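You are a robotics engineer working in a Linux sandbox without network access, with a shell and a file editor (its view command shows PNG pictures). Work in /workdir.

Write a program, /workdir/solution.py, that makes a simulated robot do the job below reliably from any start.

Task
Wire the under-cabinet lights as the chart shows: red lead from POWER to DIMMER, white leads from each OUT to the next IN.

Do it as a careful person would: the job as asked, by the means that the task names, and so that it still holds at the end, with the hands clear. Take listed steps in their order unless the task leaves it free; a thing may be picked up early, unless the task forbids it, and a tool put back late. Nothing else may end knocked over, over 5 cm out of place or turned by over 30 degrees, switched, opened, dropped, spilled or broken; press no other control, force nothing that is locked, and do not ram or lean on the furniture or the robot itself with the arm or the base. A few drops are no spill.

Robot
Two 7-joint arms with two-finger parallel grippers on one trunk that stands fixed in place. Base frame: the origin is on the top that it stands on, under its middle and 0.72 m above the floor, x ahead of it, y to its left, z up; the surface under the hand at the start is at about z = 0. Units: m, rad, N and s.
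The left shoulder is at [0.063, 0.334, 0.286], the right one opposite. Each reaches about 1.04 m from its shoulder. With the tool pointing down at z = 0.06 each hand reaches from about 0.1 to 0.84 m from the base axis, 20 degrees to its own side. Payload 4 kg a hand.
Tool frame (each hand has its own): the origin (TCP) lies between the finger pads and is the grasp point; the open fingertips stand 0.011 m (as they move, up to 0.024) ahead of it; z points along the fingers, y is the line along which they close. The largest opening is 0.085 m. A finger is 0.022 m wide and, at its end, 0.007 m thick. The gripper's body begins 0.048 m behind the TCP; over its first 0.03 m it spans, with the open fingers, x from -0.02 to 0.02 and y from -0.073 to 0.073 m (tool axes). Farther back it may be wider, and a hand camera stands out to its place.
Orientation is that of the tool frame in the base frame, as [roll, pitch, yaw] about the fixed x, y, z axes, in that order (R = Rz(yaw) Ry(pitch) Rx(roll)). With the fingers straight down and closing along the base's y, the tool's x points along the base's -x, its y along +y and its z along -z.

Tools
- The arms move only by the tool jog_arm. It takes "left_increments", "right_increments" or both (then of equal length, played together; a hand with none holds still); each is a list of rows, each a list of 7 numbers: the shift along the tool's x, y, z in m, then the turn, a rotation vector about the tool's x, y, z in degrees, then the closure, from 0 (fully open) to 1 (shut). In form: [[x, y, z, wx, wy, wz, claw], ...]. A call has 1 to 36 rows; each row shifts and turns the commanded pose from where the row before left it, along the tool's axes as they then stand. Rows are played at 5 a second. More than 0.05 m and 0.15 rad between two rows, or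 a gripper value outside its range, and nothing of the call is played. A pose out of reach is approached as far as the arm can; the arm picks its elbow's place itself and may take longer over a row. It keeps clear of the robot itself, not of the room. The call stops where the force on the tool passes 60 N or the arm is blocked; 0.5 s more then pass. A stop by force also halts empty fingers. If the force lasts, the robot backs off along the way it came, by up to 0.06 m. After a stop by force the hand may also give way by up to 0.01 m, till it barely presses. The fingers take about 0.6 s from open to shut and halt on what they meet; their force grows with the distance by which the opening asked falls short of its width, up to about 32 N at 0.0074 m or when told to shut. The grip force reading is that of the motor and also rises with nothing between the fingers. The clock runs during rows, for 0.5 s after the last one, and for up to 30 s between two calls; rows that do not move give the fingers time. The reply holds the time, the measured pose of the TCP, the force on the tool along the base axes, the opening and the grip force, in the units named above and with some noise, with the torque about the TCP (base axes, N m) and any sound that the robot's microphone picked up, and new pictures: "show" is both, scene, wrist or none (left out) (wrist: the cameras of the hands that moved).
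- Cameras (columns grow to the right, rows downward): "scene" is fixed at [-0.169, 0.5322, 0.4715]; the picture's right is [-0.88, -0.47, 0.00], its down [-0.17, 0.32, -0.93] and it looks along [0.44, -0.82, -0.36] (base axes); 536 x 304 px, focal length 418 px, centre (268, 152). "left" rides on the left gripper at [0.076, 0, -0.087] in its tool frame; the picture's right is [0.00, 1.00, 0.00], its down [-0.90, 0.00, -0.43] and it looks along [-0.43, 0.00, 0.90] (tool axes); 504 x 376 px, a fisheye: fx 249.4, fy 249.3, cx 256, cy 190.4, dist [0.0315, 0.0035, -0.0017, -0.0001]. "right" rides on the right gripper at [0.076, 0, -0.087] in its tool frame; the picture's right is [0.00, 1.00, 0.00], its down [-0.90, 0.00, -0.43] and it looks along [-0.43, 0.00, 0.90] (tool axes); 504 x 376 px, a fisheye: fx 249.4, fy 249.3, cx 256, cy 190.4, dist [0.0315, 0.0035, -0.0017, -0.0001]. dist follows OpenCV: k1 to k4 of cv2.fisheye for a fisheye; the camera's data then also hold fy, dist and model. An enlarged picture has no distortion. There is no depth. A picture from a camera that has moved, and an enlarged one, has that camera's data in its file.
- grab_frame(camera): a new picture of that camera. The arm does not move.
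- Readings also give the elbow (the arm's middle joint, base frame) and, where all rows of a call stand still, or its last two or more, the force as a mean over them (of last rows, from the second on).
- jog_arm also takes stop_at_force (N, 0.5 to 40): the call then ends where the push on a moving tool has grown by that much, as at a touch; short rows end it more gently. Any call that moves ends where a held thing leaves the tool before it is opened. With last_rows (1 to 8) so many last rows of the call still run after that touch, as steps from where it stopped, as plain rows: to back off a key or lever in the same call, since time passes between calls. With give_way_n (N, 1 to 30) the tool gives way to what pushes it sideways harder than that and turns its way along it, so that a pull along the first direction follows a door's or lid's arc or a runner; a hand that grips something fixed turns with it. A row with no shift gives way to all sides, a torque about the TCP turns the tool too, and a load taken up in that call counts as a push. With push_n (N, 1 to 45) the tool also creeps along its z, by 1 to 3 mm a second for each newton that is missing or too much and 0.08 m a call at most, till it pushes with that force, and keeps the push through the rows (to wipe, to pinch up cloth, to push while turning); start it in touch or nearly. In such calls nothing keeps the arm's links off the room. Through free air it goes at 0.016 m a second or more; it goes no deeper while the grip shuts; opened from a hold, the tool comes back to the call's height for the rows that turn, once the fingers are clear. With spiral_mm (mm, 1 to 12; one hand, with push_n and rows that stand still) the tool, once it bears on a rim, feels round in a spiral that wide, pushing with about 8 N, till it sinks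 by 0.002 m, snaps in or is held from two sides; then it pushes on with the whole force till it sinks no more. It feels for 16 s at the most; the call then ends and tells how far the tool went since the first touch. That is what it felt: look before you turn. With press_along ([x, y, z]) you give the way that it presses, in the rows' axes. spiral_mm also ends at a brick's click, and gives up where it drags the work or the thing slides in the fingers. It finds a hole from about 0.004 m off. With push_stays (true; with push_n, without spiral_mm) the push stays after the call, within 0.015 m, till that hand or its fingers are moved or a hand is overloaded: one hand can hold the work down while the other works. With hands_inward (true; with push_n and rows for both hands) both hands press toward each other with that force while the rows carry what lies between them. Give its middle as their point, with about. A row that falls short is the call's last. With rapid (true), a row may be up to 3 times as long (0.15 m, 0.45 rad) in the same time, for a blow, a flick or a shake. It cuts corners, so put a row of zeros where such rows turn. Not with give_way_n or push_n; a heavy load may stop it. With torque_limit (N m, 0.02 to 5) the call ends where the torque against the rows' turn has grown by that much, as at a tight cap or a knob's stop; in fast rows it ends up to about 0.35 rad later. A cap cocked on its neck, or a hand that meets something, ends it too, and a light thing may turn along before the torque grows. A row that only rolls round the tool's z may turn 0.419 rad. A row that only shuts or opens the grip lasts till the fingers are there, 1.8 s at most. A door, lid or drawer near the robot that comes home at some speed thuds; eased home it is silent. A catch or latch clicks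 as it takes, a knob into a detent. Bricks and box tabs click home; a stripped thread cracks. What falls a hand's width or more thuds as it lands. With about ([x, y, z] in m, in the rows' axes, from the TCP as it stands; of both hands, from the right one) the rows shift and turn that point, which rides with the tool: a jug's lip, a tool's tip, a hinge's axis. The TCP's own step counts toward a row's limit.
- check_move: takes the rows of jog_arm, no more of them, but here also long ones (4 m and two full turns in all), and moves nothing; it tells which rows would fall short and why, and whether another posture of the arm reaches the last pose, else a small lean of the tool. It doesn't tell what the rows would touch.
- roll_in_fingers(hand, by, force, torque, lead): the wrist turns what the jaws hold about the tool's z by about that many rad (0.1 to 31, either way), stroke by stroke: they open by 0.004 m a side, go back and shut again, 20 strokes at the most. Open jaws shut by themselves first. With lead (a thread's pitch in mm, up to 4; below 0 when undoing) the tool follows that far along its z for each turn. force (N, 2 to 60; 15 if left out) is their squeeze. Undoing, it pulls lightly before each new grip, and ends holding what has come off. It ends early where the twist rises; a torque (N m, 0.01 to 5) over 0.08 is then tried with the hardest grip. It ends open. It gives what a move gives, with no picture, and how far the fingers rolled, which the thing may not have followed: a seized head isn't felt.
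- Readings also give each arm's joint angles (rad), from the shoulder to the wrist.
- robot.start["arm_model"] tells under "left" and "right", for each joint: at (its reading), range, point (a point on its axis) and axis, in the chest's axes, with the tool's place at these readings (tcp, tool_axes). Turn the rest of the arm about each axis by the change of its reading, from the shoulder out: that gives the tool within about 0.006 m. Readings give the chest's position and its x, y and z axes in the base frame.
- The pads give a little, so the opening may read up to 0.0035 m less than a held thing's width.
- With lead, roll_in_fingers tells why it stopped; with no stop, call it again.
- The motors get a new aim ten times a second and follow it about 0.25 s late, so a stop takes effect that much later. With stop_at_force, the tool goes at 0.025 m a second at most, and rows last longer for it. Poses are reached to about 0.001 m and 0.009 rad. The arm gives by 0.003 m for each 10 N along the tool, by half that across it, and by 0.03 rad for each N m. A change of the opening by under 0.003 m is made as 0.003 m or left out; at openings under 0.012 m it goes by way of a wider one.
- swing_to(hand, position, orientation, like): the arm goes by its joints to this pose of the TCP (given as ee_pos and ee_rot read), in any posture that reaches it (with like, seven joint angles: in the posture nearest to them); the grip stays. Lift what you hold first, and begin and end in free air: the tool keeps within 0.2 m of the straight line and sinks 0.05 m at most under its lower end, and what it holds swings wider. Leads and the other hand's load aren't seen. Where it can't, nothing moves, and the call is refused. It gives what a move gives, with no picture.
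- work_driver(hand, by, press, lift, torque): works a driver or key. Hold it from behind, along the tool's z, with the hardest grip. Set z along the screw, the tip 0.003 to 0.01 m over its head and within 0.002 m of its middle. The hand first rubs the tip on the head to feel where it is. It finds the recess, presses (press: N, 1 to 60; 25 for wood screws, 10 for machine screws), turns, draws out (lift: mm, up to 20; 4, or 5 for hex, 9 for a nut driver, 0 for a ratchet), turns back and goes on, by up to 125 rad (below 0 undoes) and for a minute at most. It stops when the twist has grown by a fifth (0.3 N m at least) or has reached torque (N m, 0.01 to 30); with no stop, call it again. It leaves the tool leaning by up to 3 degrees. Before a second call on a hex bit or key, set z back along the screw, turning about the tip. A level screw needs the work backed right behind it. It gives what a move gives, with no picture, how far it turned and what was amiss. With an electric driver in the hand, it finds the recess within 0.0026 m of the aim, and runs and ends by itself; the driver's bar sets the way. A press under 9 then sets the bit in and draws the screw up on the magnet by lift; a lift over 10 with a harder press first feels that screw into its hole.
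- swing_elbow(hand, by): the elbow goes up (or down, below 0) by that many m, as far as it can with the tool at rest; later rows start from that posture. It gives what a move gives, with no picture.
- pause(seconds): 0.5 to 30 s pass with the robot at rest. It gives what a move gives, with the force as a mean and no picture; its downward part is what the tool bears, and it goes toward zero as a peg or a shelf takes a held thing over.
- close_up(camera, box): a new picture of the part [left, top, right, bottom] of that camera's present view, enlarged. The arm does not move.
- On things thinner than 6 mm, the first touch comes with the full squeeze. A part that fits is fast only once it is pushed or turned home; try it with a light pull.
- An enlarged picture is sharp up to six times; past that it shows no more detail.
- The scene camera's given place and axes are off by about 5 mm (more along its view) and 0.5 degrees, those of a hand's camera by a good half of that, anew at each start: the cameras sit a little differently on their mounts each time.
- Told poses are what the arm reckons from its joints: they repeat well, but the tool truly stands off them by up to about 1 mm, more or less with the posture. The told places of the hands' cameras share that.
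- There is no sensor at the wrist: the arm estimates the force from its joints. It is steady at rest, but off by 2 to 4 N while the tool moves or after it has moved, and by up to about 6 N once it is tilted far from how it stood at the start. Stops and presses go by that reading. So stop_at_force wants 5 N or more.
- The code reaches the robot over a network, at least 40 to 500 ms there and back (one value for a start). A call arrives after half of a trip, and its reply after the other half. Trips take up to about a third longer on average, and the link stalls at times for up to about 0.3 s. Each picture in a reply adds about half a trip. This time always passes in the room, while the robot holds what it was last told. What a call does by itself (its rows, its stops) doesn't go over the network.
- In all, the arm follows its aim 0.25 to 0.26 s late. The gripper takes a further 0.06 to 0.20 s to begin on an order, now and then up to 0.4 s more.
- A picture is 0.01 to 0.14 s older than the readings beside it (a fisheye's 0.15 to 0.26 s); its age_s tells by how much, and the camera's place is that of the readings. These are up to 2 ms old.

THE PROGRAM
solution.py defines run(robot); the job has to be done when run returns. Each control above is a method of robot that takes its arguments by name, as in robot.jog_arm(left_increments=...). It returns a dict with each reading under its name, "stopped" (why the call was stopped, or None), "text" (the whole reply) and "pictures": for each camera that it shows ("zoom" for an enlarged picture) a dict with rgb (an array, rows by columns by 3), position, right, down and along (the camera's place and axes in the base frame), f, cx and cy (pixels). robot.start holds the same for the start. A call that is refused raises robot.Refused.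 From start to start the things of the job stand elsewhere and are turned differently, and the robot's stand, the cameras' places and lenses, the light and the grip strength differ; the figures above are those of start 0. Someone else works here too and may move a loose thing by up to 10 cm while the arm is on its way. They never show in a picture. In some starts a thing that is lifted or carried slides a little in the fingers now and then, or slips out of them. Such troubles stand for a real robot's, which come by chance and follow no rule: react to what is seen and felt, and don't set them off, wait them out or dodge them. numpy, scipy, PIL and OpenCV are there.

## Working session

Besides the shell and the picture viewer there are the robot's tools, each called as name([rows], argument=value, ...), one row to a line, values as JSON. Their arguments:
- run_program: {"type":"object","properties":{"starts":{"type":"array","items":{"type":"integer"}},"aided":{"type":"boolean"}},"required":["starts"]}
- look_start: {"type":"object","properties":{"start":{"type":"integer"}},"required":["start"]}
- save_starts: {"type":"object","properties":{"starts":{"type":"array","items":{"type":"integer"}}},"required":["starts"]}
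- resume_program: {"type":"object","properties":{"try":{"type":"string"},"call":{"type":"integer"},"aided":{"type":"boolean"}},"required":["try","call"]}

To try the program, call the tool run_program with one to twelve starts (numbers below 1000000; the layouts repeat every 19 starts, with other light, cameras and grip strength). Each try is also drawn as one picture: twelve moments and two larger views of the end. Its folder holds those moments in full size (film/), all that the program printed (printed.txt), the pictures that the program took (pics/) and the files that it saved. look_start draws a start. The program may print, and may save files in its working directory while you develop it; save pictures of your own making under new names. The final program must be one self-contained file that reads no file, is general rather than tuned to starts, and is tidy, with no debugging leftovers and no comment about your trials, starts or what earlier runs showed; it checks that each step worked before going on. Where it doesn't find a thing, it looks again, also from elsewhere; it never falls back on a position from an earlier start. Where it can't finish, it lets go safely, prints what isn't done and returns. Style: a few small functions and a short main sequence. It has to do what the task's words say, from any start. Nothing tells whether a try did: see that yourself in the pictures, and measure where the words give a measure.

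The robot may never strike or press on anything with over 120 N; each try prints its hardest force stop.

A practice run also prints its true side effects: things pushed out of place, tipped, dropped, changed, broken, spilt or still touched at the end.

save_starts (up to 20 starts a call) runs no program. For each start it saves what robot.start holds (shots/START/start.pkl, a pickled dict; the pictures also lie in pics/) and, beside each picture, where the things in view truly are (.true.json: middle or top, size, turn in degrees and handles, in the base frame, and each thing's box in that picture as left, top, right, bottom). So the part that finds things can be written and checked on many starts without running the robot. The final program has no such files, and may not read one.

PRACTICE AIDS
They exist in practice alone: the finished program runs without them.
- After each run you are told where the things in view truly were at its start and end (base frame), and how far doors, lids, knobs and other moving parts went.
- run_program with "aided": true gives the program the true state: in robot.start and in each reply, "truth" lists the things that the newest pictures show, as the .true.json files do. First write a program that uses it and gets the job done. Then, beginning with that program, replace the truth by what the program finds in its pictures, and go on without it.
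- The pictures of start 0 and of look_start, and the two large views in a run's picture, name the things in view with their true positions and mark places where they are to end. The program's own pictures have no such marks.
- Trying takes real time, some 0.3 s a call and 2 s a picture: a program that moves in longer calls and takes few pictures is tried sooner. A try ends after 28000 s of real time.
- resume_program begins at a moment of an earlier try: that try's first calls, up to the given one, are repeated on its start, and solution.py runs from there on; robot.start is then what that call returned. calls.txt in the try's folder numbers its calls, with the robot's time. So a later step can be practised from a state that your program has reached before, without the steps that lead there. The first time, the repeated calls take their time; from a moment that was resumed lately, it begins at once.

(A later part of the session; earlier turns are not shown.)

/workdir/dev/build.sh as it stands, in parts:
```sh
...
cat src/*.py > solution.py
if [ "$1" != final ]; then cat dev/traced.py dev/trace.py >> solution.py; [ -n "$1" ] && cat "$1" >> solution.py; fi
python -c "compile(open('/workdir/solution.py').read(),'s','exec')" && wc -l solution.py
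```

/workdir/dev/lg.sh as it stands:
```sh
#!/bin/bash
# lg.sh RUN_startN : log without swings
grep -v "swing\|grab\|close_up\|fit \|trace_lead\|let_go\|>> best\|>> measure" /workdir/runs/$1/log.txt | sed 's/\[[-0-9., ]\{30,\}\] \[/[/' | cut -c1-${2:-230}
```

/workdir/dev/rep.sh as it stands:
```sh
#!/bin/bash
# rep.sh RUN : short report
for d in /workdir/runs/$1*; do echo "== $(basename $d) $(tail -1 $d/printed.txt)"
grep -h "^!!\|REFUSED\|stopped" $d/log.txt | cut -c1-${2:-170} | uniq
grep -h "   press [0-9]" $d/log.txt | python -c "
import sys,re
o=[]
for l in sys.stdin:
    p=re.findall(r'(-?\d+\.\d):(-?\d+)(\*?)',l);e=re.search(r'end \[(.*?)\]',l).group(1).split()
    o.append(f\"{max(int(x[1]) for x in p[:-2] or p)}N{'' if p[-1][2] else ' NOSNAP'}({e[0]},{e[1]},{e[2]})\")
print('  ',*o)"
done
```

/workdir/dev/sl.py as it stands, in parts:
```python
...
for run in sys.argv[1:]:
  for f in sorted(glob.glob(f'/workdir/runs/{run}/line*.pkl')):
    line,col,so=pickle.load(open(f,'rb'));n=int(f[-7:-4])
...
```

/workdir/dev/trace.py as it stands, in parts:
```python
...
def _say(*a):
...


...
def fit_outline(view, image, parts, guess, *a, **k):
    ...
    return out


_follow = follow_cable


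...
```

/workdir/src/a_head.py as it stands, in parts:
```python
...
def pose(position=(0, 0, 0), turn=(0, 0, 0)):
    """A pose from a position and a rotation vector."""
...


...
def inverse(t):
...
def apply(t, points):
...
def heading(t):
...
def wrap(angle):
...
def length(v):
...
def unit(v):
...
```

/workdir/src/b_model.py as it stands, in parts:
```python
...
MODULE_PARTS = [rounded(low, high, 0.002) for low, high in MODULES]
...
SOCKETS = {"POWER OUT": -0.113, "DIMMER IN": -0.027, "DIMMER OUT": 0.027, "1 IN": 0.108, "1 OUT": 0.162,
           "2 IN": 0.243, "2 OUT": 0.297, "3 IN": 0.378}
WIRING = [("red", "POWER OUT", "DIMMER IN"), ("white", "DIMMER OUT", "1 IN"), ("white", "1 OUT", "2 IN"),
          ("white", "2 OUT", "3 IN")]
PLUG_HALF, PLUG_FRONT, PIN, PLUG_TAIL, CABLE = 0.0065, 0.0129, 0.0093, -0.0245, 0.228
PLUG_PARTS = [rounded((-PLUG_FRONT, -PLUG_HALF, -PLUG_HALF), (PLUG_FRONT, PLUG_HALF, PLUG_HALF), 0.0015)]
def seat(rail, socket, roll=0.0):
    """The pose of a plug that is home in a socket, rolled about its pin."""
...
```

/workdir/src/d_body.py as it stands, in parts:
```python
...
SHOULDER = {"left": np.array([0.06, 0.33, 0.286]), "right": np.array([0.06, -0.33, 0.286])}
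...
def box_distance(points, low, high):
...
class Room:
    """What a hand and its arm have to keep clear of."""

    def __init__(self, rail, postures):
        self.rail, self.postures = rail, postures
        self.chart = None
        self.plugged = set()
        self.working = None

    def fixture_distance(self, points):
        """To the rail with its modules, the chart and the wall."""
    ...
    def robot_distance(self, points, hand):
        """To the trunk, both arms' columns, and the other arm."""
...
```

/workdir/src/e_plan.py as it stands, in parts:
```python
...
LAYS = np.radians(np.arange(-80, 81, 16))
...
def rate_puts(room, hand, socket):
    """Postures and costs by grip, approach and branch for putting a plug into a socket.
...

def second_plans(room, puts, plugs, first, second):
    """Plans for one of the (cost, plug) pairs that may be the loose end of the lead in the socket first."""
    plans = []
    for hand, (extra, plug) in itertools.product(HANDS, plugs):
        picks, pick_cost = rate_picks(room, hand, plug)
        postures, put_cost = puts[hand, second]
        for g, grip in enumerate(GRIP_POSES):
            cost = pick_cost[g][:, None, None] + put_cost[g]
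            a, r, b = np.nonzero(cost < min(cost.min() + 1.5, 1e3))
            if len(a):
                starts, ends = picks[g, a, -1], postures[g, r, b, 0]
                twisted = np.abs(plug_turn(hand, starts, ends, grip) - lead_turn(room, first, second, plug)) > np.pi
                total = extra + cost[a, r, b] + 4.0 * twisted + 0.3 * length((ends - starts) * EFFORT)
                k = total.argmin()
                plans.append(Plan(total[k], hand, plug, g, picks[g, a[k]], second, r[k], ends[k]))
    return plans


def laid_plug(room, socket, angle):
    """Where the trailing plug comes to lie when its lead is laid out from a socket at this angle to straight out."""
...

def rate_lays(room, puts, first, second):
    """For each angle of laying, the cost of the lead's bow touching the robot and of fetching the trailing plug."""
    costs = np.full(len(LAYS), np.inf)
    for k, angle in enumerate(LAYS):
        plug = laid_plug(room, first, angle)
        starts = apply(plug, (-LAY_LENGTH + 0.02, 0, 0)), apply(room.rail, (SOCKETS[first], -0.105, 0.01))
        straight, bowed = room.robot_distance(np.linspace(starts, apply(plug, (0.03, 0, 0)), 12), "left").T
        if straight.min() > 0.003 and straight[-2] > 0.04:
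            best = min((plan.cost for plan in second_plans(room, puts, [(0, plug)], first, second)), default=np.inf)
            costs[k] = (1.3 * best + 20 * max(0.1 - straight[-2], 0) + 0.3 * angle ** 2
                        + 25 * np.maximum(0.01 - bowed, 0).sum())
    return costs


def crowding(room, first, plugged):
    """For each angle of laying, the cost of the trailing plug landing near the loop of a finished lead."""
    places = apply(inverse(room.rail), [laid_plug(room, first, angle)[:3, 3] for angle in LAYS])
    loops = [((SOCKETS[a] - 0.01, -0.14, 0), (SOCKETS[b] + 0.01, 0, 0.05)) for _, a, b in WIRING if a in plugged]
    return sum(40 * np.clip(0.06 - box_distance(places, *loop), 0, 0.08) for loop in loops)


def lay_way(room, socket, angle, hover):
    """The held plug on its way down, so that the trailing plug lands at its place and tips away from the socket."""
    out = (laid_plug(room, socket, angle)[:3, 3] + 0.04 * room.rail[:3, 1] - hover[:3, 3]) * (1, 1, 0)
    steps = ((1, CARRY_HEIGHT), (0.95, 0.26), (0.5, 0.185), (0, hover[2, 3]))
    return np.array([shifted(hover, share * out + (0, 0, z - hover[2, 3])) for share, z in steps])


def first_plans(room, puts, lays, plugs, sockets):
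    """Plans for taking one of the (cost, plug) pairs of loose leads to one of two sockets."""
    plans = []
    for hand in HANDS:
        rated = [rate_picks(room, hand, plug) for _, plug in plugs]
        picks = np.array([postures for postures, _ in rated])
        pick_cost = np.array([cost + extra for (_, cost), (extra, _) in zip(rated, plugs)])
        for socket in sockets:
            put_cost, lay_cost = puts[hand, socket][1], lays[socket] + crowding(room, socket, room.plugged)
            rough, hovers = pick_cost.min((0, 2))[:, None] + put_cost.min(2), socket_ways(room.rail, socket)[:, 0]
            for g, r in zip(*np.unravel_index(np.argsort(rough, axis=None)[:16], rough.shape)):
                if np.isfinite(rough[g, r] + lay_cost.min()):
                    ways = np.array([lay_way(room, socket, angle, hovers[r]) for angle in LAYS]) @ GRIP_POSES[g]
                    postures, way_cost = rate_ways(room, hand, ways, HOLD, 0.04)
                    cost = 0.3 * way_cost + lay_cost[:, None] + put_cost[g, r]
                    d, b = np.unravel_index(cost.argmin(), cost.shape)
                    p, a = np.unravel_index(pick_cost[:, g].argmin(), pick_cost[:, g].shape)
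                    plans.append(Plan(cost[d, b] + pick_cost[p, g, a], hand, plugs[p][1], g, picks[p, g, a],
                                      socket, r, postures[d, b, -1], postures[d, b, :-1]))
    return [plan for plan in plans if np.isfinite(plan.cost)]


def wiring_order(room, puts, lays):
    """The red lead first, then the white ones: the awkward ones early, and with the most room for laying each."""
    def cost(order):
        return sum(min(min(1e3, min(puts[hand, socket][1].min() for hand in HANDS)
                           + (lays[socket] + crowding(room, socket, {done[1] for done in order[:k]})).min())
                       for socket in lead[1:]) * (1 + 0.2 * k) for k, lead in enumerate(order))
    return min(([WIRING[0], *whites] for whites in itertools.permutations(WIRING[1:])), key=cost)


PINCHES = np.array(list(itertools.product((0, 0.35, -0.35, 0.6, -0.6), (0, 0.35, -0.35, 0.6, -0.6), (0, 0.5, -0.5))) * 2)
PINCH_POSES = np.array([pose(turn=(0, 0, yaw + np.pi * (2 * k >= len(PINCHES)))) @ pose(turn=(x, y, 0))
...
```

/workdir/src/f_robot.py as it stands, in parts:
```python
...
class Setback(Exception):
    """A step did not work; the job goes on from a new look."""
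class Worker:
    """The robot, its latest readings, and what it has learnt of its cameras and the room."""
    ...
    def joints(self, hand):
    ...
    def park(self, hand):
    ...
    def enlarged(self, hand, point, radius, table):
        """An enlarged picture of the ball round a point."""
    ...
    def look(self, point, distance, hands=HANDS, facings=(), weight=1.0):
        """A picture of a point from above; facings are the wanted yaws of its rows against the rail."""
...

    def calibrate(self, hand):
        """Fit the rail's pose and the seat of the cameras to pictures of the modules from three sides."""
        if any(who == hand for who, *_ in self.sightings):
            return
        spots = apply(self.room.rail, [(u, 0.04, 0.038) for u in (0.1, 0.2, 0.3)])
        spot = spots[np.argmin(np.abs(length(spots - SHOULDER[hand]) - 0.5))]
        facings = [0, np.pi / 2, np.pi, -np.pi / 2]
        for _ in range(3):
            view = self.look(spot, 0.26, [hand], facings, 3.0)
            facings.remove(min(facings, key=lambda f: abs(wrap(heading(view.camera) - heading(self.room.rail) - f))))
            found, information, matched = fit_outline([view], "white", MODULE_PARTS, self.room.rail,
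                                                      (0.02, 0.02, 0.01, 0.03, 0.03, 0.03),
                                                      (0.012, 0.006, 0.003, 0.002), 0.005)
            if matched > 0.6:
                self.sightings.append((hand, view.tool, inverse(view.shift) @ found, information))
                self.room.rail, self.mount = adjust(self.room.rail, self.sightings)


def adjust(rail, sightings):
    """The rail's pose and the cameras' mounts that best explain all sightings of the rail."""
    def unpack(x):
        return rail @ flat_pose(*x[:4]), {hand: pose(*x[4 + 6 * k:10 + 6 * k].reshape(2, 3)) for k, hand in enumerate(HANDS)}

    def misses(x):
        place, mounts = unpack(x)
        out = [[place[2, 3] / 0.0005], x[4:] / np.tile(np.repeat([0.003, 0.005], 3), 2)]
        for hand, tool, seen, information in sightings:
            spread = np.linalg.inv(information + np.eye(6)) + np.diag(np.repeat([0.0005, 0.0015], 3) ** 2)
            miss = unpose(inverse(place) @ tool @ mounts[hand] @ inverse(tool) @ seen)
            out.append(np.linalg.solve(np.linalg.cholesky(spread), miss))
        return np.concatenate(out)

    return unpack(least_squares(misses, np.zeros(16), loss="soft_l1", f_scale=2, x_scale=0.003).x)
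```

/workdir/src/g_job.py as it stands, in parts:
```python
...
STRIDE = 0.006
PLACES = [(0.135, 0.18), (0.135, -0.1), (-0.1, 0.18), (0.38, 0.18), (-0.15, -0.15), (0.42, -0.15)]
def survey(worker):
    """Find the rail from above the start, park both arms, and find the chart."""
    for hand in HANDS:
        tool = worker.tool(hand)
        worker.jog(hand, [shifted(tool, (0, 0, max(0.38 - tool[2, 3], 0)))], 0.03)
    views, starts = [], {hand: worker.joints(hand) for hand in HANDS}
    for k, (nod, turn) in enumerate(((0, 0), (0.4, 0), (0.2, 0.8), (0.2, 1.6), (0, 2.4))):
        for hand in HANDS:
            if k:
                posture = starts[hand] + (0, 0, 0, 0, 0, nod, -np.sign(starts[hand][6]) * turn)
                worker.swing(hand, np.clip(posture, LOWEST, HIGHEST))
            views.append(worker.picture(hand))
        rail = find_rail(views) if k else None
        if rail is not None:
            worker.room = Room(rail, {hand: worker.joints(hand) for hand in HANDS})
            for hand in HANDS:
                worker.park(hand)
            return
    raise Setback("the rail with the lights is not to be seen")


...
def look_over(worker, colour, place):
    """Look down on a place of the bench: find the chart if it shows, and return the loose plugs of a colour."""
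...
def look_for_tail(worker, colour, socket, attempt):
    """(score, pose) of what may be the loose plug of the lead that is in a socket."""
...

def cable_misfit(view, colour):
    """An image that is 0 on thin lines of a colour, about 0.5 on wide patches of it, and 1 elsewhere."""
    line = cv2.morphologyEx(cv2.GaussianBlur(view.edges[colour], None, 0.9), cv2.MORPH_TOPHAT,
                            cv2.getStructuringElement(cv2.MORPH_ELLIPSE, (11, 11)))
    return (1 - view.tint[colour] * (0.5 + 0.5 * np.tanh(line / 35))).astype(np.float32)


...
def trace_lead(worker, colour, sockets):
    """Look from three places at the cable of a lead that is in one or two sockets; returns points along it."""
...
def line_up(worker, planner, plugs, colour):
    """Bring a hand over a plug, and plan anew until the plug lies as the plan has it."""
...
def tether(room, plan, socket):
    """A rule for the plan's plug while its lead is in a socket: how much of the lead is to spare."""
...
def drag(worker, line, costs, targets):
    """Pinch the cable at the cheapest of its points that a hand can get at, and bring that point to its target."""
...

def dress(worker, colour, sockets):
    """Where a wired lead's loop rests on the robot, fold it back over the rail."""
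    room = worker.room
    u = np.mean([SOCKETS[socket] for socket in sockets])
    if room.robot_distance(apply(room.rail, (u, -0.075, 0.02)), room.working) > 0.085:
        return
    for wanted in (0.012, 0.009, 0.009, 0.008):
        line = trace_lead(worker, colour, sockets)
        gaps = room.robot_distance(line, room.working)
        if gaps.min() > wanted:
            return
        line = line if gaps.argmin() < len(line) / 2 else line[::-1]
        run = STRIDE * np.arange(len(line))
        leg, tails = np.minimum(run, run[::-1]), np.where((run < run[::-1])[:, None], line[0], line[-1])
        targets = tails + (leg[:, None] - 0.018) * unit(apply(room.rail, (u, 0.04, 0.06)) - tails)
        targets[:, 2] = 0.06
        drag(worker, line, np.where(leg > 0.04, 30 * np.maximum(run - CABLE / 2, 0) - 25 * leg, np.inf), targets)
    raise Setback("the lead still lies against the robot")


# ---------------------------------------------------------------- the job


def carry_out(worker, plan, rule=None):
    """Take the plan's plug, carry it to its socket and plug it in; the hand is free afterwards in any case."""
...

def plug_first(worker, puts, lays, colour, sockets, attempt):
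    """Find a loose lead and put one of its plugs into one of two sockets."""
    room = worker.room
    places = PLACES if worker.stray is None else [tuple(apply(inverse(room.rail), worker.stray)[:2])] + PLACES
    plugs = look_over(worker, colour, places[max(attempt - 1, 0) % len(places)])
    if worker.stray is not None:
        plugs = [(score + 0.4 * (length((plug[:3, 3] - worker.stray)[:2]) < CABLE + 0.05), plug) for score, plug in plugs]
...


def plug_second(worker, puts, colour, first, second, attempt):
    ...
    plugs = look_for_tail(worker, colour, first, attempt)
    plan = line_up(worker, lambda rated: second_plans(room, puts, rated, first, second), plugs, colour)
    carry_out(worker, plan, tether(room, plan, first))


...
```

```bash
cd /workdir && dev/lg.sh 032_start0; C=6 S=280 python dev/sl.py 032_start0
```

```text
>> dress red
6 t467 jog r 4 {} [0.1848, -0.0055, 0.1139] [-2.6, 0.4, 0.1] 0.0221 
9 t470 jog r 5 {} [0.1784, 0.0426, 0.1101] [-2.0, 0.0, 1.4] 0.0221 
   line 11 ['POWER OUT', 'DIMMER IN'] gap -5.6 at 14 [[-111, -54, 28], [-94, -64, 7], [-67, -74, 1], [-41, -89, 2], [-14, -101, 6], [1, -82, 5], [-18, -61, 14], [-27, -37, 25]]
>> drag
19 t500 jog l 2 {} [0.0247, -0.094, 0.0839] [-0.1, -2.5, 0.9] 0.0221 
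20 t501 jog l 2 {} [0.0251, -0.0812, 0.0503] [-1.5, -0.1, 0.4] 0.0221 
21 t503 jog l 5 {'stop_at_force': 10} [0.0237, -0.0741, 0.0276] [-1.2, -1.2, 1.1] 0.0221 
22 t504 jog l 2 {} [0.0238, -0.0741, 0.0276] [-0.6, -1.0, 1.4] 0.0021 
23 t511 jog l 17 {'stop_at_force': 8} [0.139, -0.0133, 0.0823] [-2.4, -1.1, -1.3] 0.0021 
24 t512 jog l 2 {} [0.1392, -0.0131, 0.0821] [-0.5, -0.8, -0.3] 0.0221 
25 t515 jog l 6 {'stop_at_force': 8} [0.1327, -0.0332, 0.1294] [-0.2, 1.1, -1.3] 0.0221 
<< drag None cpu 7.1
30 t526 jog l 5 {} [0.1848, -0.0218, 0.111] [-2.3, 1.1, -0.5] 0.0221 
33 t529 jog l 5 {} [0.1659, 0.0279, 0.1301] [1.7, -0.5, -0.8] 0.0221 
   line 35 ['POWER OUT', 'DIMMER IN'] gap 13.9 at 7 [[-110, -53, 26], [-82, -52, 20], [-55, -52, 28], [-48, -43, 54], [-50, -25, 78], [-29, -26, 73], [-23, -44, 50], [-27, -37, 25]]
<< dress None cpu 12.6
```

View /workdir/dev/s.png

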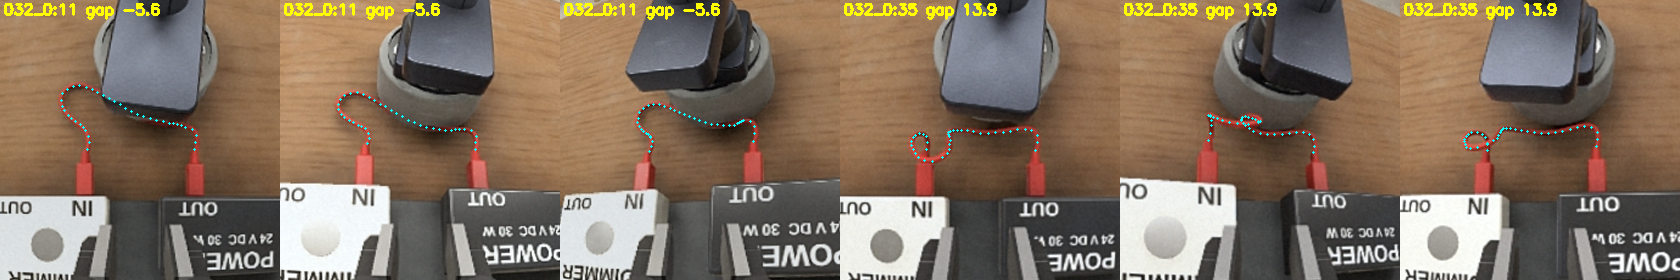

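```bash
cd /workdir && python - <<'EOF'
import re
p='src/e_plan.py';s=open(p).read()
s=s.replace("def second_plans(room, puts, ","def second_plans(room, ").replace("second_plans(room, puts, ","second_plans(room, ")
s=s.replace("def rate_lays(room, puts, ","def rate_lays(room, ").replace("def first_plans(room, puts, lays, ","def first_plans(room, ").replace("def wiring_order(room, puts, lays)","def wiring_order(room)")
s=re.sub(r"(?<![._a-z])puts\[","room.puts[",s)
a=s.index('def crowding');b=s.index('def lay_way')
s=s[:a]+'''def lay_costs(room, socket, plugged):
    """For each angle of laying, its own cost and that of the trailing plug landing near a finished lead's loop."""
    places = apply(inverse(room.rail), [laid_plug(room, socket, angle)[:3, 3] for angle in LAYS])
    loops = [((SOCKETS[a] - 0.01, -0.14, 0), (SOCKETS[b] + 0.01, 0, 0.05)) for _, a, b in WIRING if {a, b} <= plugged]
    return room.lays[socket] + sum(40 * np.clip(0.06 - box_distance(places, *loop), 0, 0.08) for loop in loops)


'''+s[b:]
s=s.replace("lays[socket] + crowding(room, socket, room.plugged)","lay_costs(room, socket, room.plugged)")
a=s.index('def wiring_order');b=s.index('PINCHES =')
s=s[:a]+'''def lead_cost(room, sockets, plugged):
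    """The least cost of putting a lead between two sockets; infinite where no hand can do it."""
    return min(room.puts[hand, socket][1].min() + lay_costs(room, socket, plugged).min()
               for hand in HANDS for socket in sockets)


def wiring_order(room):
    """The red lead first, then the white ones: the awkward ones early, and with the most room for laying each."""
    def cost(order):
        return sum(min(lead_cost(room, lead[1:], set().union(*order[:k])), 1e3) * (1 + 0.2 * k)
                   for k, lead in enumerate(order))
    return min(([WIRING[0], *whites] for whites in itertools.permutations(WIRING[1:])), key=cost)


'''+s[b:]
open(p,'w').write(s)

p='src/d_body.py';s=open(p).read()
s=s.replace('''    """What a hand and its arm have to keep clear of."""''','''    """What a hand and its arm have to keep clear of, and what that leaves them at each socket."""''')
s=s.replace("        self.working = None\n","        self.working = None\n        self.puts, self.lays = {}, {}\n")
open(p,'w').write(s)

p='src/f_robot.py';s=open(p).read()
a=s.index('    def calibrate');b=s.index('def adjust')
s=s[:a]+'''    def calibrate(self, hand):
        """Fit the rail's pose and the seat of the hand's camera to pictures of the modules from three sides."""
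        spots = apply(self.room.rail, [(u, 0.04, 0.038) for u in (0.1, 0.2, 0.3)])
        spot = spots[np.argmin(np.abs(length(spots - SHOULDER[hand]) - 0.5))]
        facings = [0, np.pi / 2, np.pi, -np.pi / 2]
        while sum(who == hand for who, *_ in self.sightings) < 3:
            if not facings:
                raise Setback("the modules' outlines are not clear in the pictures")
            view = self.look(spot, 0.26, [hand], facings, 3.0)
            facings.remove(min(facings, key=lambda f: abs(wrap(heading(view.camera) - heading(self.room.rail) - f))))
            found, information, matched = fit_outline([view], "white", MODULE_PARTS, self.room.rail,
                                                      (0.02, 0.02, 0.01, 0.03, 0.03, 0.03),
                                                      (0.012, 0.006, 0.003, 0.002), 0.005)
            if matched > 0.55:
                self.sightings.append((hand, view.tool, inverse(view.shift) @ found, information))
                self.room.rail, self.mount = adjust(self.room.rail, self.sightings)


'''+s[b:]
open(p,'w').write(s)

p='src/g_job.py';s=open(p).read()
s=s.replace('''def dress(worker''','''def lay_anew(worker, colour, socket):
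    """Draw the lead that is in a socket out over the bench, so that its loose plug lies in the open."""
    room = worker.room
    line = trace_lead(worker, colour, [socket])
    plugs = np.array([laid_plug(room, socket, angle) for angle in LAYS])
    blocked = room.robot_distance(np.linspace(line[-4], plugs[:, :3, 3], 12)[3:], room.working).min(0) < 0.02
    plug = plugs[np.argmin(lay_costs(room, socket, room.plugged) + 5 * blocked + worker.rng.random(len(LAYS)))]
    rest = STRIDE * np.arange(len(line))[::-1]
    targets = apply(plug, rest[:, None] * (-1, 0, 0) + (-0.01, 0, 0.015))
    drag(worker, line, np.where((rest > 0.015) & (rest < 0.15), 20 * rest, np.inf), targets)
    worker.stray = plug[:3, 3]


def dress(worker''')
s=s.replace('''def cable_misfit''','''def seat_gap(view, colour, home):
    """How far the plug that the view shows at a socket stands out of it; infinite where there is none."""
    found, _, matched = max((fit_outline([view], colour, PLUG_PARTS, home @ pose(turn=(roll, 0, 0)),
                                         (0.005, 0.001, 0.0005, 0.2, 0.01, 0.03), (0.004, 0.002, 0.001), 0.0012)
                             for roll in (0, 0.4, 0.8, -0.4)), key=lambda fit: fit[2])
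    return -(inverse(home) @ found)[0, 3] if matched > 0.35 else np.inf


def check_seats(worker, colour, sockets):
    """See that the plugs are still home in these sockets."""
    room = worker.room
    homes = [seat(room.rail, socket) for socket in sockets]
    wide = worker.look(np.mean(homes, axis=0)[:3, 3], 0.22)
    for socket, home in zip(sockets, homes):
        if seat_gap(worker.enlarged(room.working, home[:3, 3], 0.035, wide.table), colour, home) > 0.0035:
            room.plugged.discard(socket)
            worker.stray = apply(home, (-0.08, 0, 0))
    if not room.plugged.issuperset(sockets):
        raise Setback("a plug has come out again")


def cable_misfit''')
a=s.index('def plug_first')
s=s[:a]+'''def plug_first(worker, colour, sockets, attempt):
    """Find a loose lead and put one of its plugs into one of two sockets."""
    room = worker.room
    places = PLACES if worker.stray is None else [tuple(apply(inverse(room.rail), worker.stray)[:2])] + PLACES
    plugs = look_over(worker, colour, places[max(attempt - 1, 0) % len(places)])
    if worker.stray is not None:
        plugs = [(score + 0.3 * (length((plug[:3, 3] - worker.stray)[:2]) < CABLE), plug) for score, plug in plugs]
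    carry_out(worker, line_up(worker, lambda rated: first_plans(room, rated, sockets), plugs, colour))


def plug_second(worker, colour, sockets, attempt):
    """Find the loose end of the lead that is in one of two sockets and put it into the other."""
    room = worker.room
    second, first = sorted(sockets, key=room.plugged.__contains__)
    if attempt and attempt % 2 == 0:
        check_seats(worker, colour, [first])
        lay_anew(worker, colour, first)
    plugs = look_for_tail(worker, colour, first, attempt)
    plan = line_up(worker, lambda rated: second_plans(room, rated, first, second), plugs, colour)
    carry_out(worker, plan, tether(room, plan, first))


def finish_lead(worker, colour, sockets, attempt):
    """Make sure that a wired lead lies clear of the robot and that both its plugs are home."""
    check_seats(worker, colour, sockets)
    if dress(worker, colour, sockets, 0.009 if attempt else 0.012):
        raise Setback("the lead lay against the robot and has been moved")


def wire(worker, colour, sockets):
    """Put one lead between two sockets, taking up after each setback where things stand; returns whether it is done."""
    worker.stray, worker.tried = None, []
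    steps, attempts = (plug_first, plug_second, finish_lead), [0, 0, 0]
    while max(attempts) < ATTEMPTS:
        stage = len(worker.room.plugged.intersection(sockets))
        if goes_through(steps[stage], worker, colour, sockets, attempts[stage]):
            if stage == 2:
                return True
        else:
            attempts[stage] += 1
    return False


def goes_through(step, *arguments):
    try:
        step(*arguments)
    except Setback as setback:
        print("setback:", setback)
        return False
    return True


def prepare(worker):
    """Find the rail and the chart, and work out how each socket can be reached."""
    if worker.room is None:
        survey(worker)
    room = worker.room
    for hand in HANDS:
        worker.park(hand)
    look_over(worker, "red", PLACES[0])
    worker.calibrate(room.working)
    room.puts = {(hand, socket): rate_puts(room, hand, socket) for hand in HANDS for socket in SOCKETS}
    room.lays = {a: rate_lays(room, a, b) for _, *pair in WIRING for a, b in (pair, pair[::-1])}


def run(robot):
    worker, done = Worker(robot), []
    if any(goes_through(prepare, worker) for _ in range(3)):
        room = worker.room
        leads = [lead for lead in wiring_order(room) if np.isfinite(lead_cost(room, lead[1:], set()))]
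        for _ in ("work", "inspection"):
            done = [lead for lead in leads if wire(worker, lead[0], lead[1:])]
        any(goes_through(worker.park, room.working or "left") for _ in range(3))
    for lead in WIRING:
        if lead not in done:
            print("not done: the {} lead from {} to {}".format(*lead))
'''
a=s.index('def dress(worker');b=s.index('# ---------------------------------------------------------------- the job')
s=s[:a]+'''def dress(worker, colour, sockets, wanted):
    """Where a wired lead's loop is nearer to the robot than wanted, fold it over the rail; returns whether it was."""
    room = worker.room
    u = np.mean([SOCKETS[socket] for socket in sockets])
    if room.robot_distance(apply(room.rail, (u, -0.075, 0.02)), room.working) > 0.1:
        return False
    line = trace_lead(worker, colour, sockets)
    gaps = room.robot_distance(line, room.working)
    if gaps.min() > wanted:
        return False
    line = line if gaps.argmin() < len(line) / 2 else line[::-1]
    along = STRIDE * np.arange(len(line))
    leg, tails = np.minimum(along, along[::-1]), np.where((along < along[::-1])[:, None], line[0], line[-1])
    targets = tails + (leg[:, None] - 0.018) * unit(apply(room.rail, (u, 0.04, 0.06)) - tails)
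    targets[:, 2] = 0.06
    drag(worker, line, np.where(leg > 0.04, 30 * np.maximum(along - CABLE / 2, 0) - 25 * leg, np.inf), targets)
    return True


'''+s[b:]
s=s.replace('''            worker.room = Room(rail, {hand: worker.joints(hand) for hand in HANDS})
            for hand in HANDS:
                worker.park(hand)
''','''            worker.room = Room(rail, {hand: worker.joints(hand) for hand in HANDS})
''').replace('"""Find the rail from above the start, park both arms, and find the chart."""','"""Find the rail, looking round with both hands from above their start."""')
s=s.replace('''# ---------------------------------------------------------------- the job
''','''# ---------------------------------------------------------------- the job

ATTEMPTS = 8
''')
open(p,'w').write(s)
open('dev/traced.py','w').write('''
TRACED = "survey look_over look_for_tail measure_plug best_plan take carry_lead plug_in let_go wiring_order give_back dress drag trace_lead lay_anew check_seats wire".split()
''')
p='dev/trace.py';s=open(p).read()
s=s.replace('''_follow = follow_cable
''','''_seat_gap = seat_gap


def seat_gap(*a):
    out = _seat_gap(*a)
    _say("   seat", round(1000 * out, 1))
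    return out


_follow = follow_cable
''')
open(p,'w').write(s)
s=open('dev/rep.sh').read()
s=s.replace("done\n","""echo "   seats $(grep -h '^   seat' $d/log.txt | awk '{printf "%s ",$2}') gaps $(grep -ho 'gap [-0-9.]* at' $d/log.txt | awk '{printf "%s ",$2}')"
done
""") if s.rstrip().endswith('done') else s
open('dev/rep.sh','w').write(s)
EOF
tail -3 dev/rep.sh; grep -h "fit modules" runs/0[23]*/log.txt | awk '{print $3}' | sort -n | head -8 | tr '\n' ' '; dev/build.sh
```

```text
print('  ',*o)"
echo "   seats $(grep -h '^   seat' $d/log.txt | awk '{printf "%s ",$2}') gaps $(grep -ho 'gap [-0-9.]* at' $d/log.txt | awk '{printf "%s ",$2}')"
done
0.76 0.77 0.78 0.78 0.78 0.8 0.82 0.82 1611 solution.py
```

run_program(starts=[21,37,20,30])

```text
start 21: the program ran to its end; ended at 1311 s after 653 calls; force stops 0; side effects: none; picture: runs/033_start21/film.png
truly, at the start (base frame, m): red lead middle [0.3, -0.405, 0.003]; red plug middle [0.299, -0.273, 0.007], turned -30.0 degrees; red plug middle [0.302, -0.536, 0.007], turned -14.0 degrees; white lead middle [0.264, -0.07, 0.003]; white plug middle [0.264, 0.062, 0.007], turned -22.0 degrees; white plug middle [0.264, -0.202, 0.007], turned -39.0 degrees; white lead middle [0.325, -0.038, 0.003]; white plug middle [0.33, 0.094, 0.007], turned -24.0 degrees; white plug middle [0.32, -0.17, 0.007], turned -41.0 degrees; white lead middle [0.347, -0.442, 0.003]; white plug middle [0.351, -0.31, 0.007], turned -23.0 degrees; white plug middle [0.344, -0.573, 0.007], turned -40.0 degrees; wiring chart middle [0.508, -0.227, 0.133], turned -83.0 degrees
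truly, at the end (base frame, m): red lead middle [0.057, -0.063, 0.013]; red plug middle [0.125, -0.086, 0.025], turned -15.0 degrees; red plug middle [0.118, 0.0, 0.025], turned 63.0 degrees; white lead middle [0.085, -0.461, 0.012]; white plug middle [0.152, -0.409, 0.025], turned 94.0 degrees; white plug middle [0.158, -0.49, 0.025], turned -85.0 degrees; white lead middle [0.066, -0.2, 0.013]; white plug middle [0.136, -0.221, 0.024], turned -78.0 degrees; white plug middle [0.13, -0.14, 0.025], turned 95.0 degrees; white lead middle [0.057, -0.436, 0.008]; white plug middle [0.146, -0.355, 0.025], turned 93.0 degrees; wiring chart middle [0.508, -0.227, 0.133], turned -83.0 degrees
setback: no free way for the right arm
setback: no free way for the right arm
setback: no free way for the right arm
setback: no free way for the right arm
setback: no free way for the right arm
setback: no plug is to be seen that a hand can take
setback: no hand can get at the cable
setback: no free way for the right arm
setback: the fingers do not get round the plug
setback: the fingers do not get round the plug
n
    done = [lead for lead in leads if wire(worker, lead[0], lead[1:])]
                                      ~~~~^^^^^^^^^^^^^^^^^^^^^^^^^^^
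  File "solution.py", line 1526, in g
    out = f(*a, **k)
  File "solution.py", line 1402, in wire
    if goes_through(steps[stage], worker, colour, sockets, attempts[stage]):
       ~~~~~~~~~~~~^^^^^^^^^^^^^^^^^^^^^^^^^^^^^^^^^^^^^^^^^^^^^^^^^^^^^^^^
  File "solution.py", line 1412, in goes_through
    step(*arguments)
    ~~~~^^^^^^^^^^^^
  File "solution.py", line 1384, in plug_second
    plugs = look_for_tail(worker, colour, first, attempt)
  File "solution.py", line 1526, in g
    out = f(*a, **k)
  File "solution.py", line 1033, in look_for_tail
    middle = ((1 - share) * anchor + share * worker.stray) * (1, 1, 0)
                                     ~~~~~~^~~~~~~~~~~~~~
TypeError: unsupported operand type(s) for *: 'float' and 'NoneType'

END t 1310.7 calls 653 plugged 7

start 37: the program ran to its end; ended at 1709 s after 842 calls; force stops 0; side effects: none; picture: runs/033_start37/film.png
truly, at the start (base frame, m): red lead middle [0.319, -0.393, 0.003]; red plug middle [0.293, -0.264, 0.007], turned -19.0 degrees; red plug middle [0.346, -0.522, 0.007], turned -3.0 degrees; white lead middle [0.296, -0.062, 0.003]; white plug middle [0.293, 0.07, 0.007], turned -20.0 degrees; white plug middle [0.3, -0.193, 0.007], turned -37.0 degrees; white lead middle [0.368, 0.003, 0.003]; white plug middle [0.404, 0.129, 0.007], turned -37.0 degrees; white plug middle [0.333, -0.125, 0.007], turned -54.0 degrees; white lead middle [0.364, -0.337, 0.003]; white plug middle [0.339, -0.208, 0.007], turned -11.0 degrees; white plug middle [0.389, -0.467, 0.007], turned -28.0 degrees; wiring chart middle [0.501, -0.217, 0.133], turned -84.0 degrees
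truly, at the end (base frame, m): red lead middle [0.071, 0.014, 0.03]; red plug middle [0.134, -0.028, 0.025], turned 96.0 degrees; red plug middle [0.124, 0.058, 0.025], turned -152.0 degrees; white lead middle [0.162, -0.255, 0.044]; white plug middle [0.164, -0.296, 0.026], turned -93.0 degrees; white plug middle [0.155, -0.216, 0.025], turned 97.0 degrees; white lead middle [0.076, -0.139, 0.013]; white plug middle [0.149, -0.162, 0.025], turned 6.0 degrees; white plug middle [0.14, -0.082, 0.025], turned -169.0 degrees; white lead middle [0.128, -0.406, 0.03]; white plug middle [0.171, -0.35, 0.025], turned 96.0 degrees; white plug middle [0.18, -0.431, 0.026], turned -70.0 degrees
setback: the lead lay against the robot and has been moved
setback: the lead lay against the robot and has been moved
setback: the lead lay against the robot and has been moved
setback: the lead lay against the robot and has been moved
setback: the lead lay against the robot and has been moved
setback: the lead lay against the robot and has been moved
setback: the lead lay against the robot and has been moved
setback: the lead lay against the robot and has been moved
setback: the lead lay against the robot and has been moved
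setback: the lead lay against the robot and has been moved
setback: the lead lay against the robot and has been moved
setback: the lead lay against the robot and has been moved
setback: the lead lay against the robot and has been moved
setback: the lead lay against the robot and has been moved
setback: the lead lay against the robot and has been moved
setback: the lead lay against the robot and has been moved
setback: the lead lay against the robot and has been moved
setback: the lead lay against the robot and has been moved
not done: the red lead from POWER OUT to DIMMER IN
END t 1709.3 calls 842 plugged 8

start 20: the program ran to its end; ended at 794 s after 494 calls; force stops 0; side effects: none; picture: runs/033_start20/film.png
truly, at the start (base frame, m): red lead middle [0.292, -0.383, 0.003]; red plug middle [0.286, -0.251, 0.007], turned -29.0 degrees; red plug middle [0.297, -0.514, 0.007], turned -13.0 degrees; white lead middle [0.292, -0.034, 0.003]; white plug middle [0.295, 0.098, 0.007], turned -23.0 degrees; white plug middle [0.289, -0.166, 0.007], turned -40.0 degrees; white lead middle [0.393, -0.109, 0.003]; white plug middle [0.392, 0.023, 0.007], turned -21.0 degrees; white plug middle [0.395, -0.24, 0.007], turned -38.0 degrees; white lead middle [0.344, -0.326, 0.003]; white plug middle [0.34, -0.195, 0.007], turned -20.0 degrees; white plug middle [0.349, -0.458, 0.007], turned -37.0 degrees; wiring chart middle [0.553, -0.201, 0.133], turned -80.0 degrees
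truly, at the end (base frame, m): red lead middle [0.122, -0.011, 0.043]; red plug middle [0.15, -0.056, 0.025], turned 26.0 degrees; red plug middle [0.148, 0.03, 0.026], turned 3.0 degrees; white lead middle [0.083, -0.164, 0.013]; white plug middle [0.153, -0.191, 0.025], turned -89.0 degrees; white plug middle [0.151, -0.11, 0.025], turned 69.0 degrees; white lead middle [0.143, -0.291, 0.061]; white plug middle [0.155, -0.326, 0.025], turned -89.0 degrees; white plug middle [0.154, -0.245, 0.025], turned 91.0 degrees; white lead middle [0.087, -0.428, 0.012]; white plug middle [0.156, -0.38, 0.025], turned 91.0 degrees; white plug middle [0.158, -0.461, 0.025], turned -88.0 degrees
setback: the lead lay against the robot and has been moved
setback: the lead lay against the robot and has been moved
setback: the lead lay against the robot and has been moved
END t 794.5 calls 494 plugged 8

start 30: the program ran to its end; ended at 824 s after 517 calls; force stops 0; side effects: none; picture: runs/033_start30/film.png
truly, at the start (base frame, m): red lead middle [0.297, -0.322, 0.003]; red plug middle [0.298, -0.19, 0.007], turned -31.0 degrees; red plug middle [0.297, -0.454, 0.007], turned -15.0 degrees; white lead middle [0.266, 0.089, 0.003]; white plug middle [0.242, 0.219, 0.007], turned -11.0 degrees; white plug middle [0.29, -0.041, 0.007], turned -28.0 degrees; white lead middle [0.311, 0.009, 0.003]; white plug middle [0.317, 0.141, 0.007], turned -24.0 degrees; white plug middle [0.306, -0.122, 0.007], turned -41.0 degrees; white lead middle [0.366, -0.253, 0.003]; white plug middle [0.354, -0.122, 0.007], turned -16.0 degrees; white plug middle [0.379, -0.384, 0.007], turned -33.0 degrees; wiring chart middle [0.576, -0.183, 0.133], turned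 -89.0 degrees
truly, at the end (base frame, m): red lead middle [0.122, 0.046, 0.054]; red plug middle [0.127, 0.092, 0.026], turned 174.0 degrees; red plug middle [0.133, 0.006, 0.025], turned 2.0 degrees; white lead middle [0.149, -0.22, 0.051]; white plug middle [0.15, -0.263, 0.026], turned -98.0 degrees; white plug middle [0.145, -0.182, 0.026], turned 82.0 degrees; white lead middle [0.142, -0.372, 0.048]; white plug middle [0.159, -0.398, 0.025], turned 94.0 degrees; white plug middle [0.152, -0.317, 0.025], turned -85.0 degrees; white lead middle [0.069, -0.1, 0.013]; white plug middle [0.136, -0.048, 0.025], turned 137.0 degrees; white plug middle [0.142, -0.129, 0.025], turned -108.0 degrees
setback: the lead lay against the robot and has been moved
setback: the lead lay against the robot and has been moved
setback: the lead lay against the robot and has been moved
END t 824.4 calls 517 plugged 8
```

```bash
cd /workdir; dev/rep.sh 033 | grep -v "^[0-9]" | cut -c1-330; dev/lg.sh 033_start37 | sed -n '/>> dress red/,$p' | grep -v "check_seats\|seat \|dress" | head -34
```

```text
== 033_start20 END t 794.5 calls 494 plugged 8
   19N(-2.1,-0.1,-0.3) 17N(-1.7,0.2,-0.6) 21N(-0.2,0.1,-0.5) 12N(-0.2,0.3,-0.2) 14N(-1.2,-0.2,-0.3) 11N(-0.7,0.3,-0.1) 21N(-1.4,-0.,-0.2) 15N(-1.1,-0.2,-0.2)
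   seats 1.9 1.8 2.3 1.7 0.4 0.4 0.6 0.3 -0.1 2.5 0.4 0.1 0.7 0.4 2.1 1.9 0.5 0.1 -0.2 0.1 0.8 0.7  gaps 2.0 10.2 6.5 19.3 21.8 6.5 46.1 18.3 23.6 
== 033_start21 END t 1310.7 calls 653 plugged 7
!! best_plan no plug is to be seen that a hand can take
!! drag no hand can get at the cable
!! lay_anew no hand can get at the cable
!! take the fingers do not get round the plug
!! take the fingers do not get round the plug
   13N(-0.,-0.3,-0.7) 12N(0.6,-0.1,-0.7) 25N(-1.8,-0.2,-0.4) 13N(0.4,-0.1,-0.8) 19N(-1.,-0.5,-0.7) 17N(-1.2,-0.5,-0.1) 11N(-0.9,-0.6,-0.4)
   seats 1.7 1.5 1.6 1.6 2.3 0.9 1.0 0.9 1.1 1.0 -0.5 -0.4  gaps 17.0 8.5 9.7 11.4 39.4 48.1 48.6 16.7 
== 033_start30 END t 824.4 calls 517 plugged 8
   13N(-0.1,-0.6,-0.6) 12N(0.2,-0.6,-0.5) 12N(0.2,0.6,-0.7) 35N(-0.5,0.6,-0.3) 19N(-0.5,0.5,-0.1) 9N(-0.1,-0.6,-0.4) 8N(-0.4,-0.5,-0.2) 17N(-0.3,-0.6,-0.6)
   seats 0.3 3.0 -1.6 -1.6 1.4 -1.4 0.0 -1.0 1.1 1.0 1.1 1.1 1.1 1.1 0.4 0.1 1.8 0.3 0.3 0.3 -0.3 0.3  gaps -5.9 45.3 10.8 17.1 1.3 43.8 44.0 45.6 16.0 46.3 44.6 
== 033_start37 END t 1709.3 calls 842 plugged 8
   16N(-1.1,-0.5,-0.7) 17N(-0.5,-0.9,-1.4) 22N(-0.5,0.2,-0.5) 20N(0.4,0.2,-0.3) 18N(-0.1,-0.6,-0.5) 18N(0.3,-0.5,-0.4) 15N(-0.5,-0.6,0.2) 10N(-0.3,-0.3,-0.6)
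   seats 0.8 0.7 0.3 0.1 0.1 -0.1 0.2 -0.0 0.1 -0.1 0.2 -0.1 0.2 -0.1 0.4 0.1 0.2 -0.0 0.0 0.7 0.3 0.3 -0.0 0.1 0.7 0.7 0.9 0.8 0.5 0.4 0.1 -0.0 0.1 -0.1 1.0 0.8 1.0 0.7 1.0 0.9 0.9 0.8 -0.5 -0.2 0.7 1.0 1.3 1.0  gaps 3.4 0.5 1.9 1.1 2.5 2.5 2.0 1.1 10.8 17.8 10.4 36.3 2.4 2.5 3.4 3.5 7.5 1.9 0.7 1.6 31.8 36.6 
142 t277 jog l 5 {} [0.1359, -0.0139, 0.1637] [-1.1, -1.6, -1.1] 0.0221 
145 t281 jog l 7 {} [0.1252, 0.0761, 0.1533] [-0.1, -2.3, -1.1] 0.0221 
   line 147 ('POWER OUT', 'DIMMER IN') gap 3.4 at 14 [[-114, -55, 21], [-108, -84, 17], [-93, -95, 31], [-78, -84, 53], [-61, -71, 74], [-38, -68, 64], [-29, -63, 36], [-27, -37, 25]]
>> drag
149 t295 jog l 2 {} [0.1124, 0.0372, 0.108] [0.3, 0.4, 1.1] 0.0221 
150 t296 jog l 2 {} [0.089, 0.0271, 0.0849] [0.4, 0.6, -0.1] 0.0221 
151 t298 jog l 6 {'stop_at_force': 10} [0.0728, 0.0167, 0.0684] [-0.2, -0.9, 1.4] 0.0221 
152 t300 jog l 2 {} [0.0728, 0.0167, 0.0683] [-0.2, -0.8, 1.3] 0.0 
153 t305 jog l 15 {'stop_at_force': 8} [0.1941, 0.0274, 0.0703] [-0.5, -0.2, -0.5] 0.0 
154 t307 jog l 2 {} [0.1941, 0.0273, 0.0702] [-0.6, -0.2, -0.5] 0.0221 
155 t310 jog l 6 {'stop_at_force': 8} [0.2195, 0.0425, 0.1037] [-0.9, -0.3, 0.5] 0.0221 
<< drag None cpu 5.8
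164 t323 jog l 5 {} [0.1843, -0.0187, 0.1361] [0.6, -0.7, 0.9] 0.0221 
167 t327 jog l 8 {} [0.1399, 0.0604, 0.1551] [0.9, -0.9, -1.0] 0.0221 
   line 169 ('POWER OUT', 'DIMMER IN') gap 0.5 at 13 [[-114, -54, 20], [-108, -81, 13], [-87, -96, 26], [-77, -84, 51], [-61, -70, 80], [-38, -71, 63], [-28, -64, 36], [-27, -37, 25]]
>> drag
172 t351 jog l 2 {} [0.113, 0.0106, 0.1252] [-1.3, -1.1, 0.5] 0.0221 
173 t352 jog l 2 {} [0.0931, 0.0126, 0.0958] [-1.8, 0.3, -0.8] 0.0221 
174 t354 jog l 5 {'stop_at_force': 10} [0.0789, 0.0146, 0.076] [-0.7, -1.5, 0.5] 0.0221 
175 t355 jog l 2 {} [0.0791, 0.0145, 0.0761] [-0.7, -1.6, 0.2] 0.0 
176 t360 jog l 13 {'stop_at_force': 8} [0.1925, 0.0209, 0.0727] [-2.7, -1.8, -0.3] 0.0 
177 t362 jog l 2 {} [0.1923, 0.0208, 0.0728] [-2.7, -2.0, -0.3] 0.0221 
178 t365 jog l 7 {'stop_at_force': 8} [0.2129, 0.0168, 0.1146] [1.0, -0.2, 0.1] 0.0221 
<< drag None cpu 7.0
188 t381 jog l 5 {} [0.1844, -0.0187, 0.1356] [-0.9, -1.7, -0.8] 0.0221 
191 t385 jog l 7 {} [0.1406, 0.0596, 0.155] [-0.4, -0.4, -0.7] 0.0221 
   line 193 ('POWER OUT', 'DIMMER IN') gap 1.9 at 15 [[-115, -54, 20], [-107, -81, 12], [-90, -95, 24], [-75, -87, 48], [-56, -67, 84], [-39, -72, 62], [-30, -63, 35], [-27, -37, 25]]
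>> drag
196 t408 jog l 2 {} [0.1017, 0.0102, 0.115] [-1.5, -0.9, 1.0] 0.0221 
197 t409 jog l 2 {} [0.0822, 0.0106, 0.0857] [0.0, -1.3, 0.9] 0.0221 
198 t411 jog l 5 {'stop_at_force': 10} [0.0687, 0.0103, 0.0676] [-0.7, -1.6, -1.1] 0.0221 
199 t412 jog l 2 {} [0.0688, 0.0103, 0.0676] [-0.6, -1.5, -1.3] 0.0 
200 t418 jog l 15 {'stop_at_force': 8} [0.1922, 0.0201, 0.0722] [-0.6, -1.7, 0.4] 0.0 
201 t419 jog l 2 {} [0.1918, 0.0202, 0.0721] [-0.7, -1.7, 0.5] 0.0221 
```

```bash
cd /workdir && sed -i "s|for f in sorted(glob.glob(f'/workdir/runs/{run}/line\*.pkl')):|for f in sorted(glob.glob(f'/workdir/runs/{run.split(\":\")[0]}/line{(run+\":*\").split(\":\")[1]}.pkl')):|" dev/sl.py && C=3 S=420 python dev/sl.py 033_start37:147 033_start37:193; grep "line " runs/033_start37/log.txt | grep POWER | tail -6 | cut -c1-230; grep -A9 ">> drag" runs/033_start37/log.txt | grep -B1 "stop_at_force': 8" | grep "jog . 2 {}" | awk '{printf "%s ",$NF}'
```

```text
   line 672 ('POWER OUT', 'DIMMER IN') gap 3.4 at 16 [[-115, -54, 19], [-113, -80, 6], [-96, -97, 14], [-78, -88, 36], [-61, -77, 57], [-41, -71, 59], [-29, -64, 33], [-27, -37, 25]]
   line 695 ('POWER OUT', 'DIMMER IN') gap 3.5 at 15 [[-115, -54, 19], [-112, -81, 8], [-97, -97, 15], [-79, -86, 40], [-65, -76, 63], [-42, -72, 58], [-29, -65, 32], [-27, -37, 25]]
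   line 723 ('POWER OUT', 'DIMMER IN') gap 7.5 at 14 [[-115, -54, 20], [-115, -78, 2], [-101, -94, 17], [-90, -84, 42], [-72, -76, 64], [-44, -74, 57], [-29, -64, 35], [-27, -37, 25]]
   line 747 ('POWER OUT', 'DIMMER IN') gap 1.9 at 16 [[-115, -54, 20], [-113, -80, 5], [-96, -94, 20], [-78, -87, 39], [-68, -76, 65], [-43, -73, 59], [-30, -64, 35], [-27, -37, 25]]
   line 771 ('POWER OUT', 'DIMMER IN') gap 0.7 at 14 [[-115, -54, 20], [-113, -80, 5], [-97, -99, 9], [-78, -92, 31], [-65, -80, 54], [-40, -73, 56], [-28, -65, 30], [-27, -37, 25]]
   line 795 ('POWER OUT', 'DIMMER IN') gap 1.6 at 16 [[-115, -54, 20], [-114, -80, 5], [-100, -99, 9], [-80, -92, 30], [-69, -80, 55], [-44, -75, 55], [-29, -65, 33], [-27, -37, 25]]
0.0 0.0221 0.0 0.0221 0.0 0.0221 0.0 0.0221 0.0 0.0221 0.0 0.0221 0.0 0.0221 0.0 0.0221 0.0024 0.0224 0.0019 0.0 0.0221 0.0 0.0221 0.0 0.0221 0.0 0.0221 0.0 0.0221 0.0 0.0221 0.0 0.0221 
```

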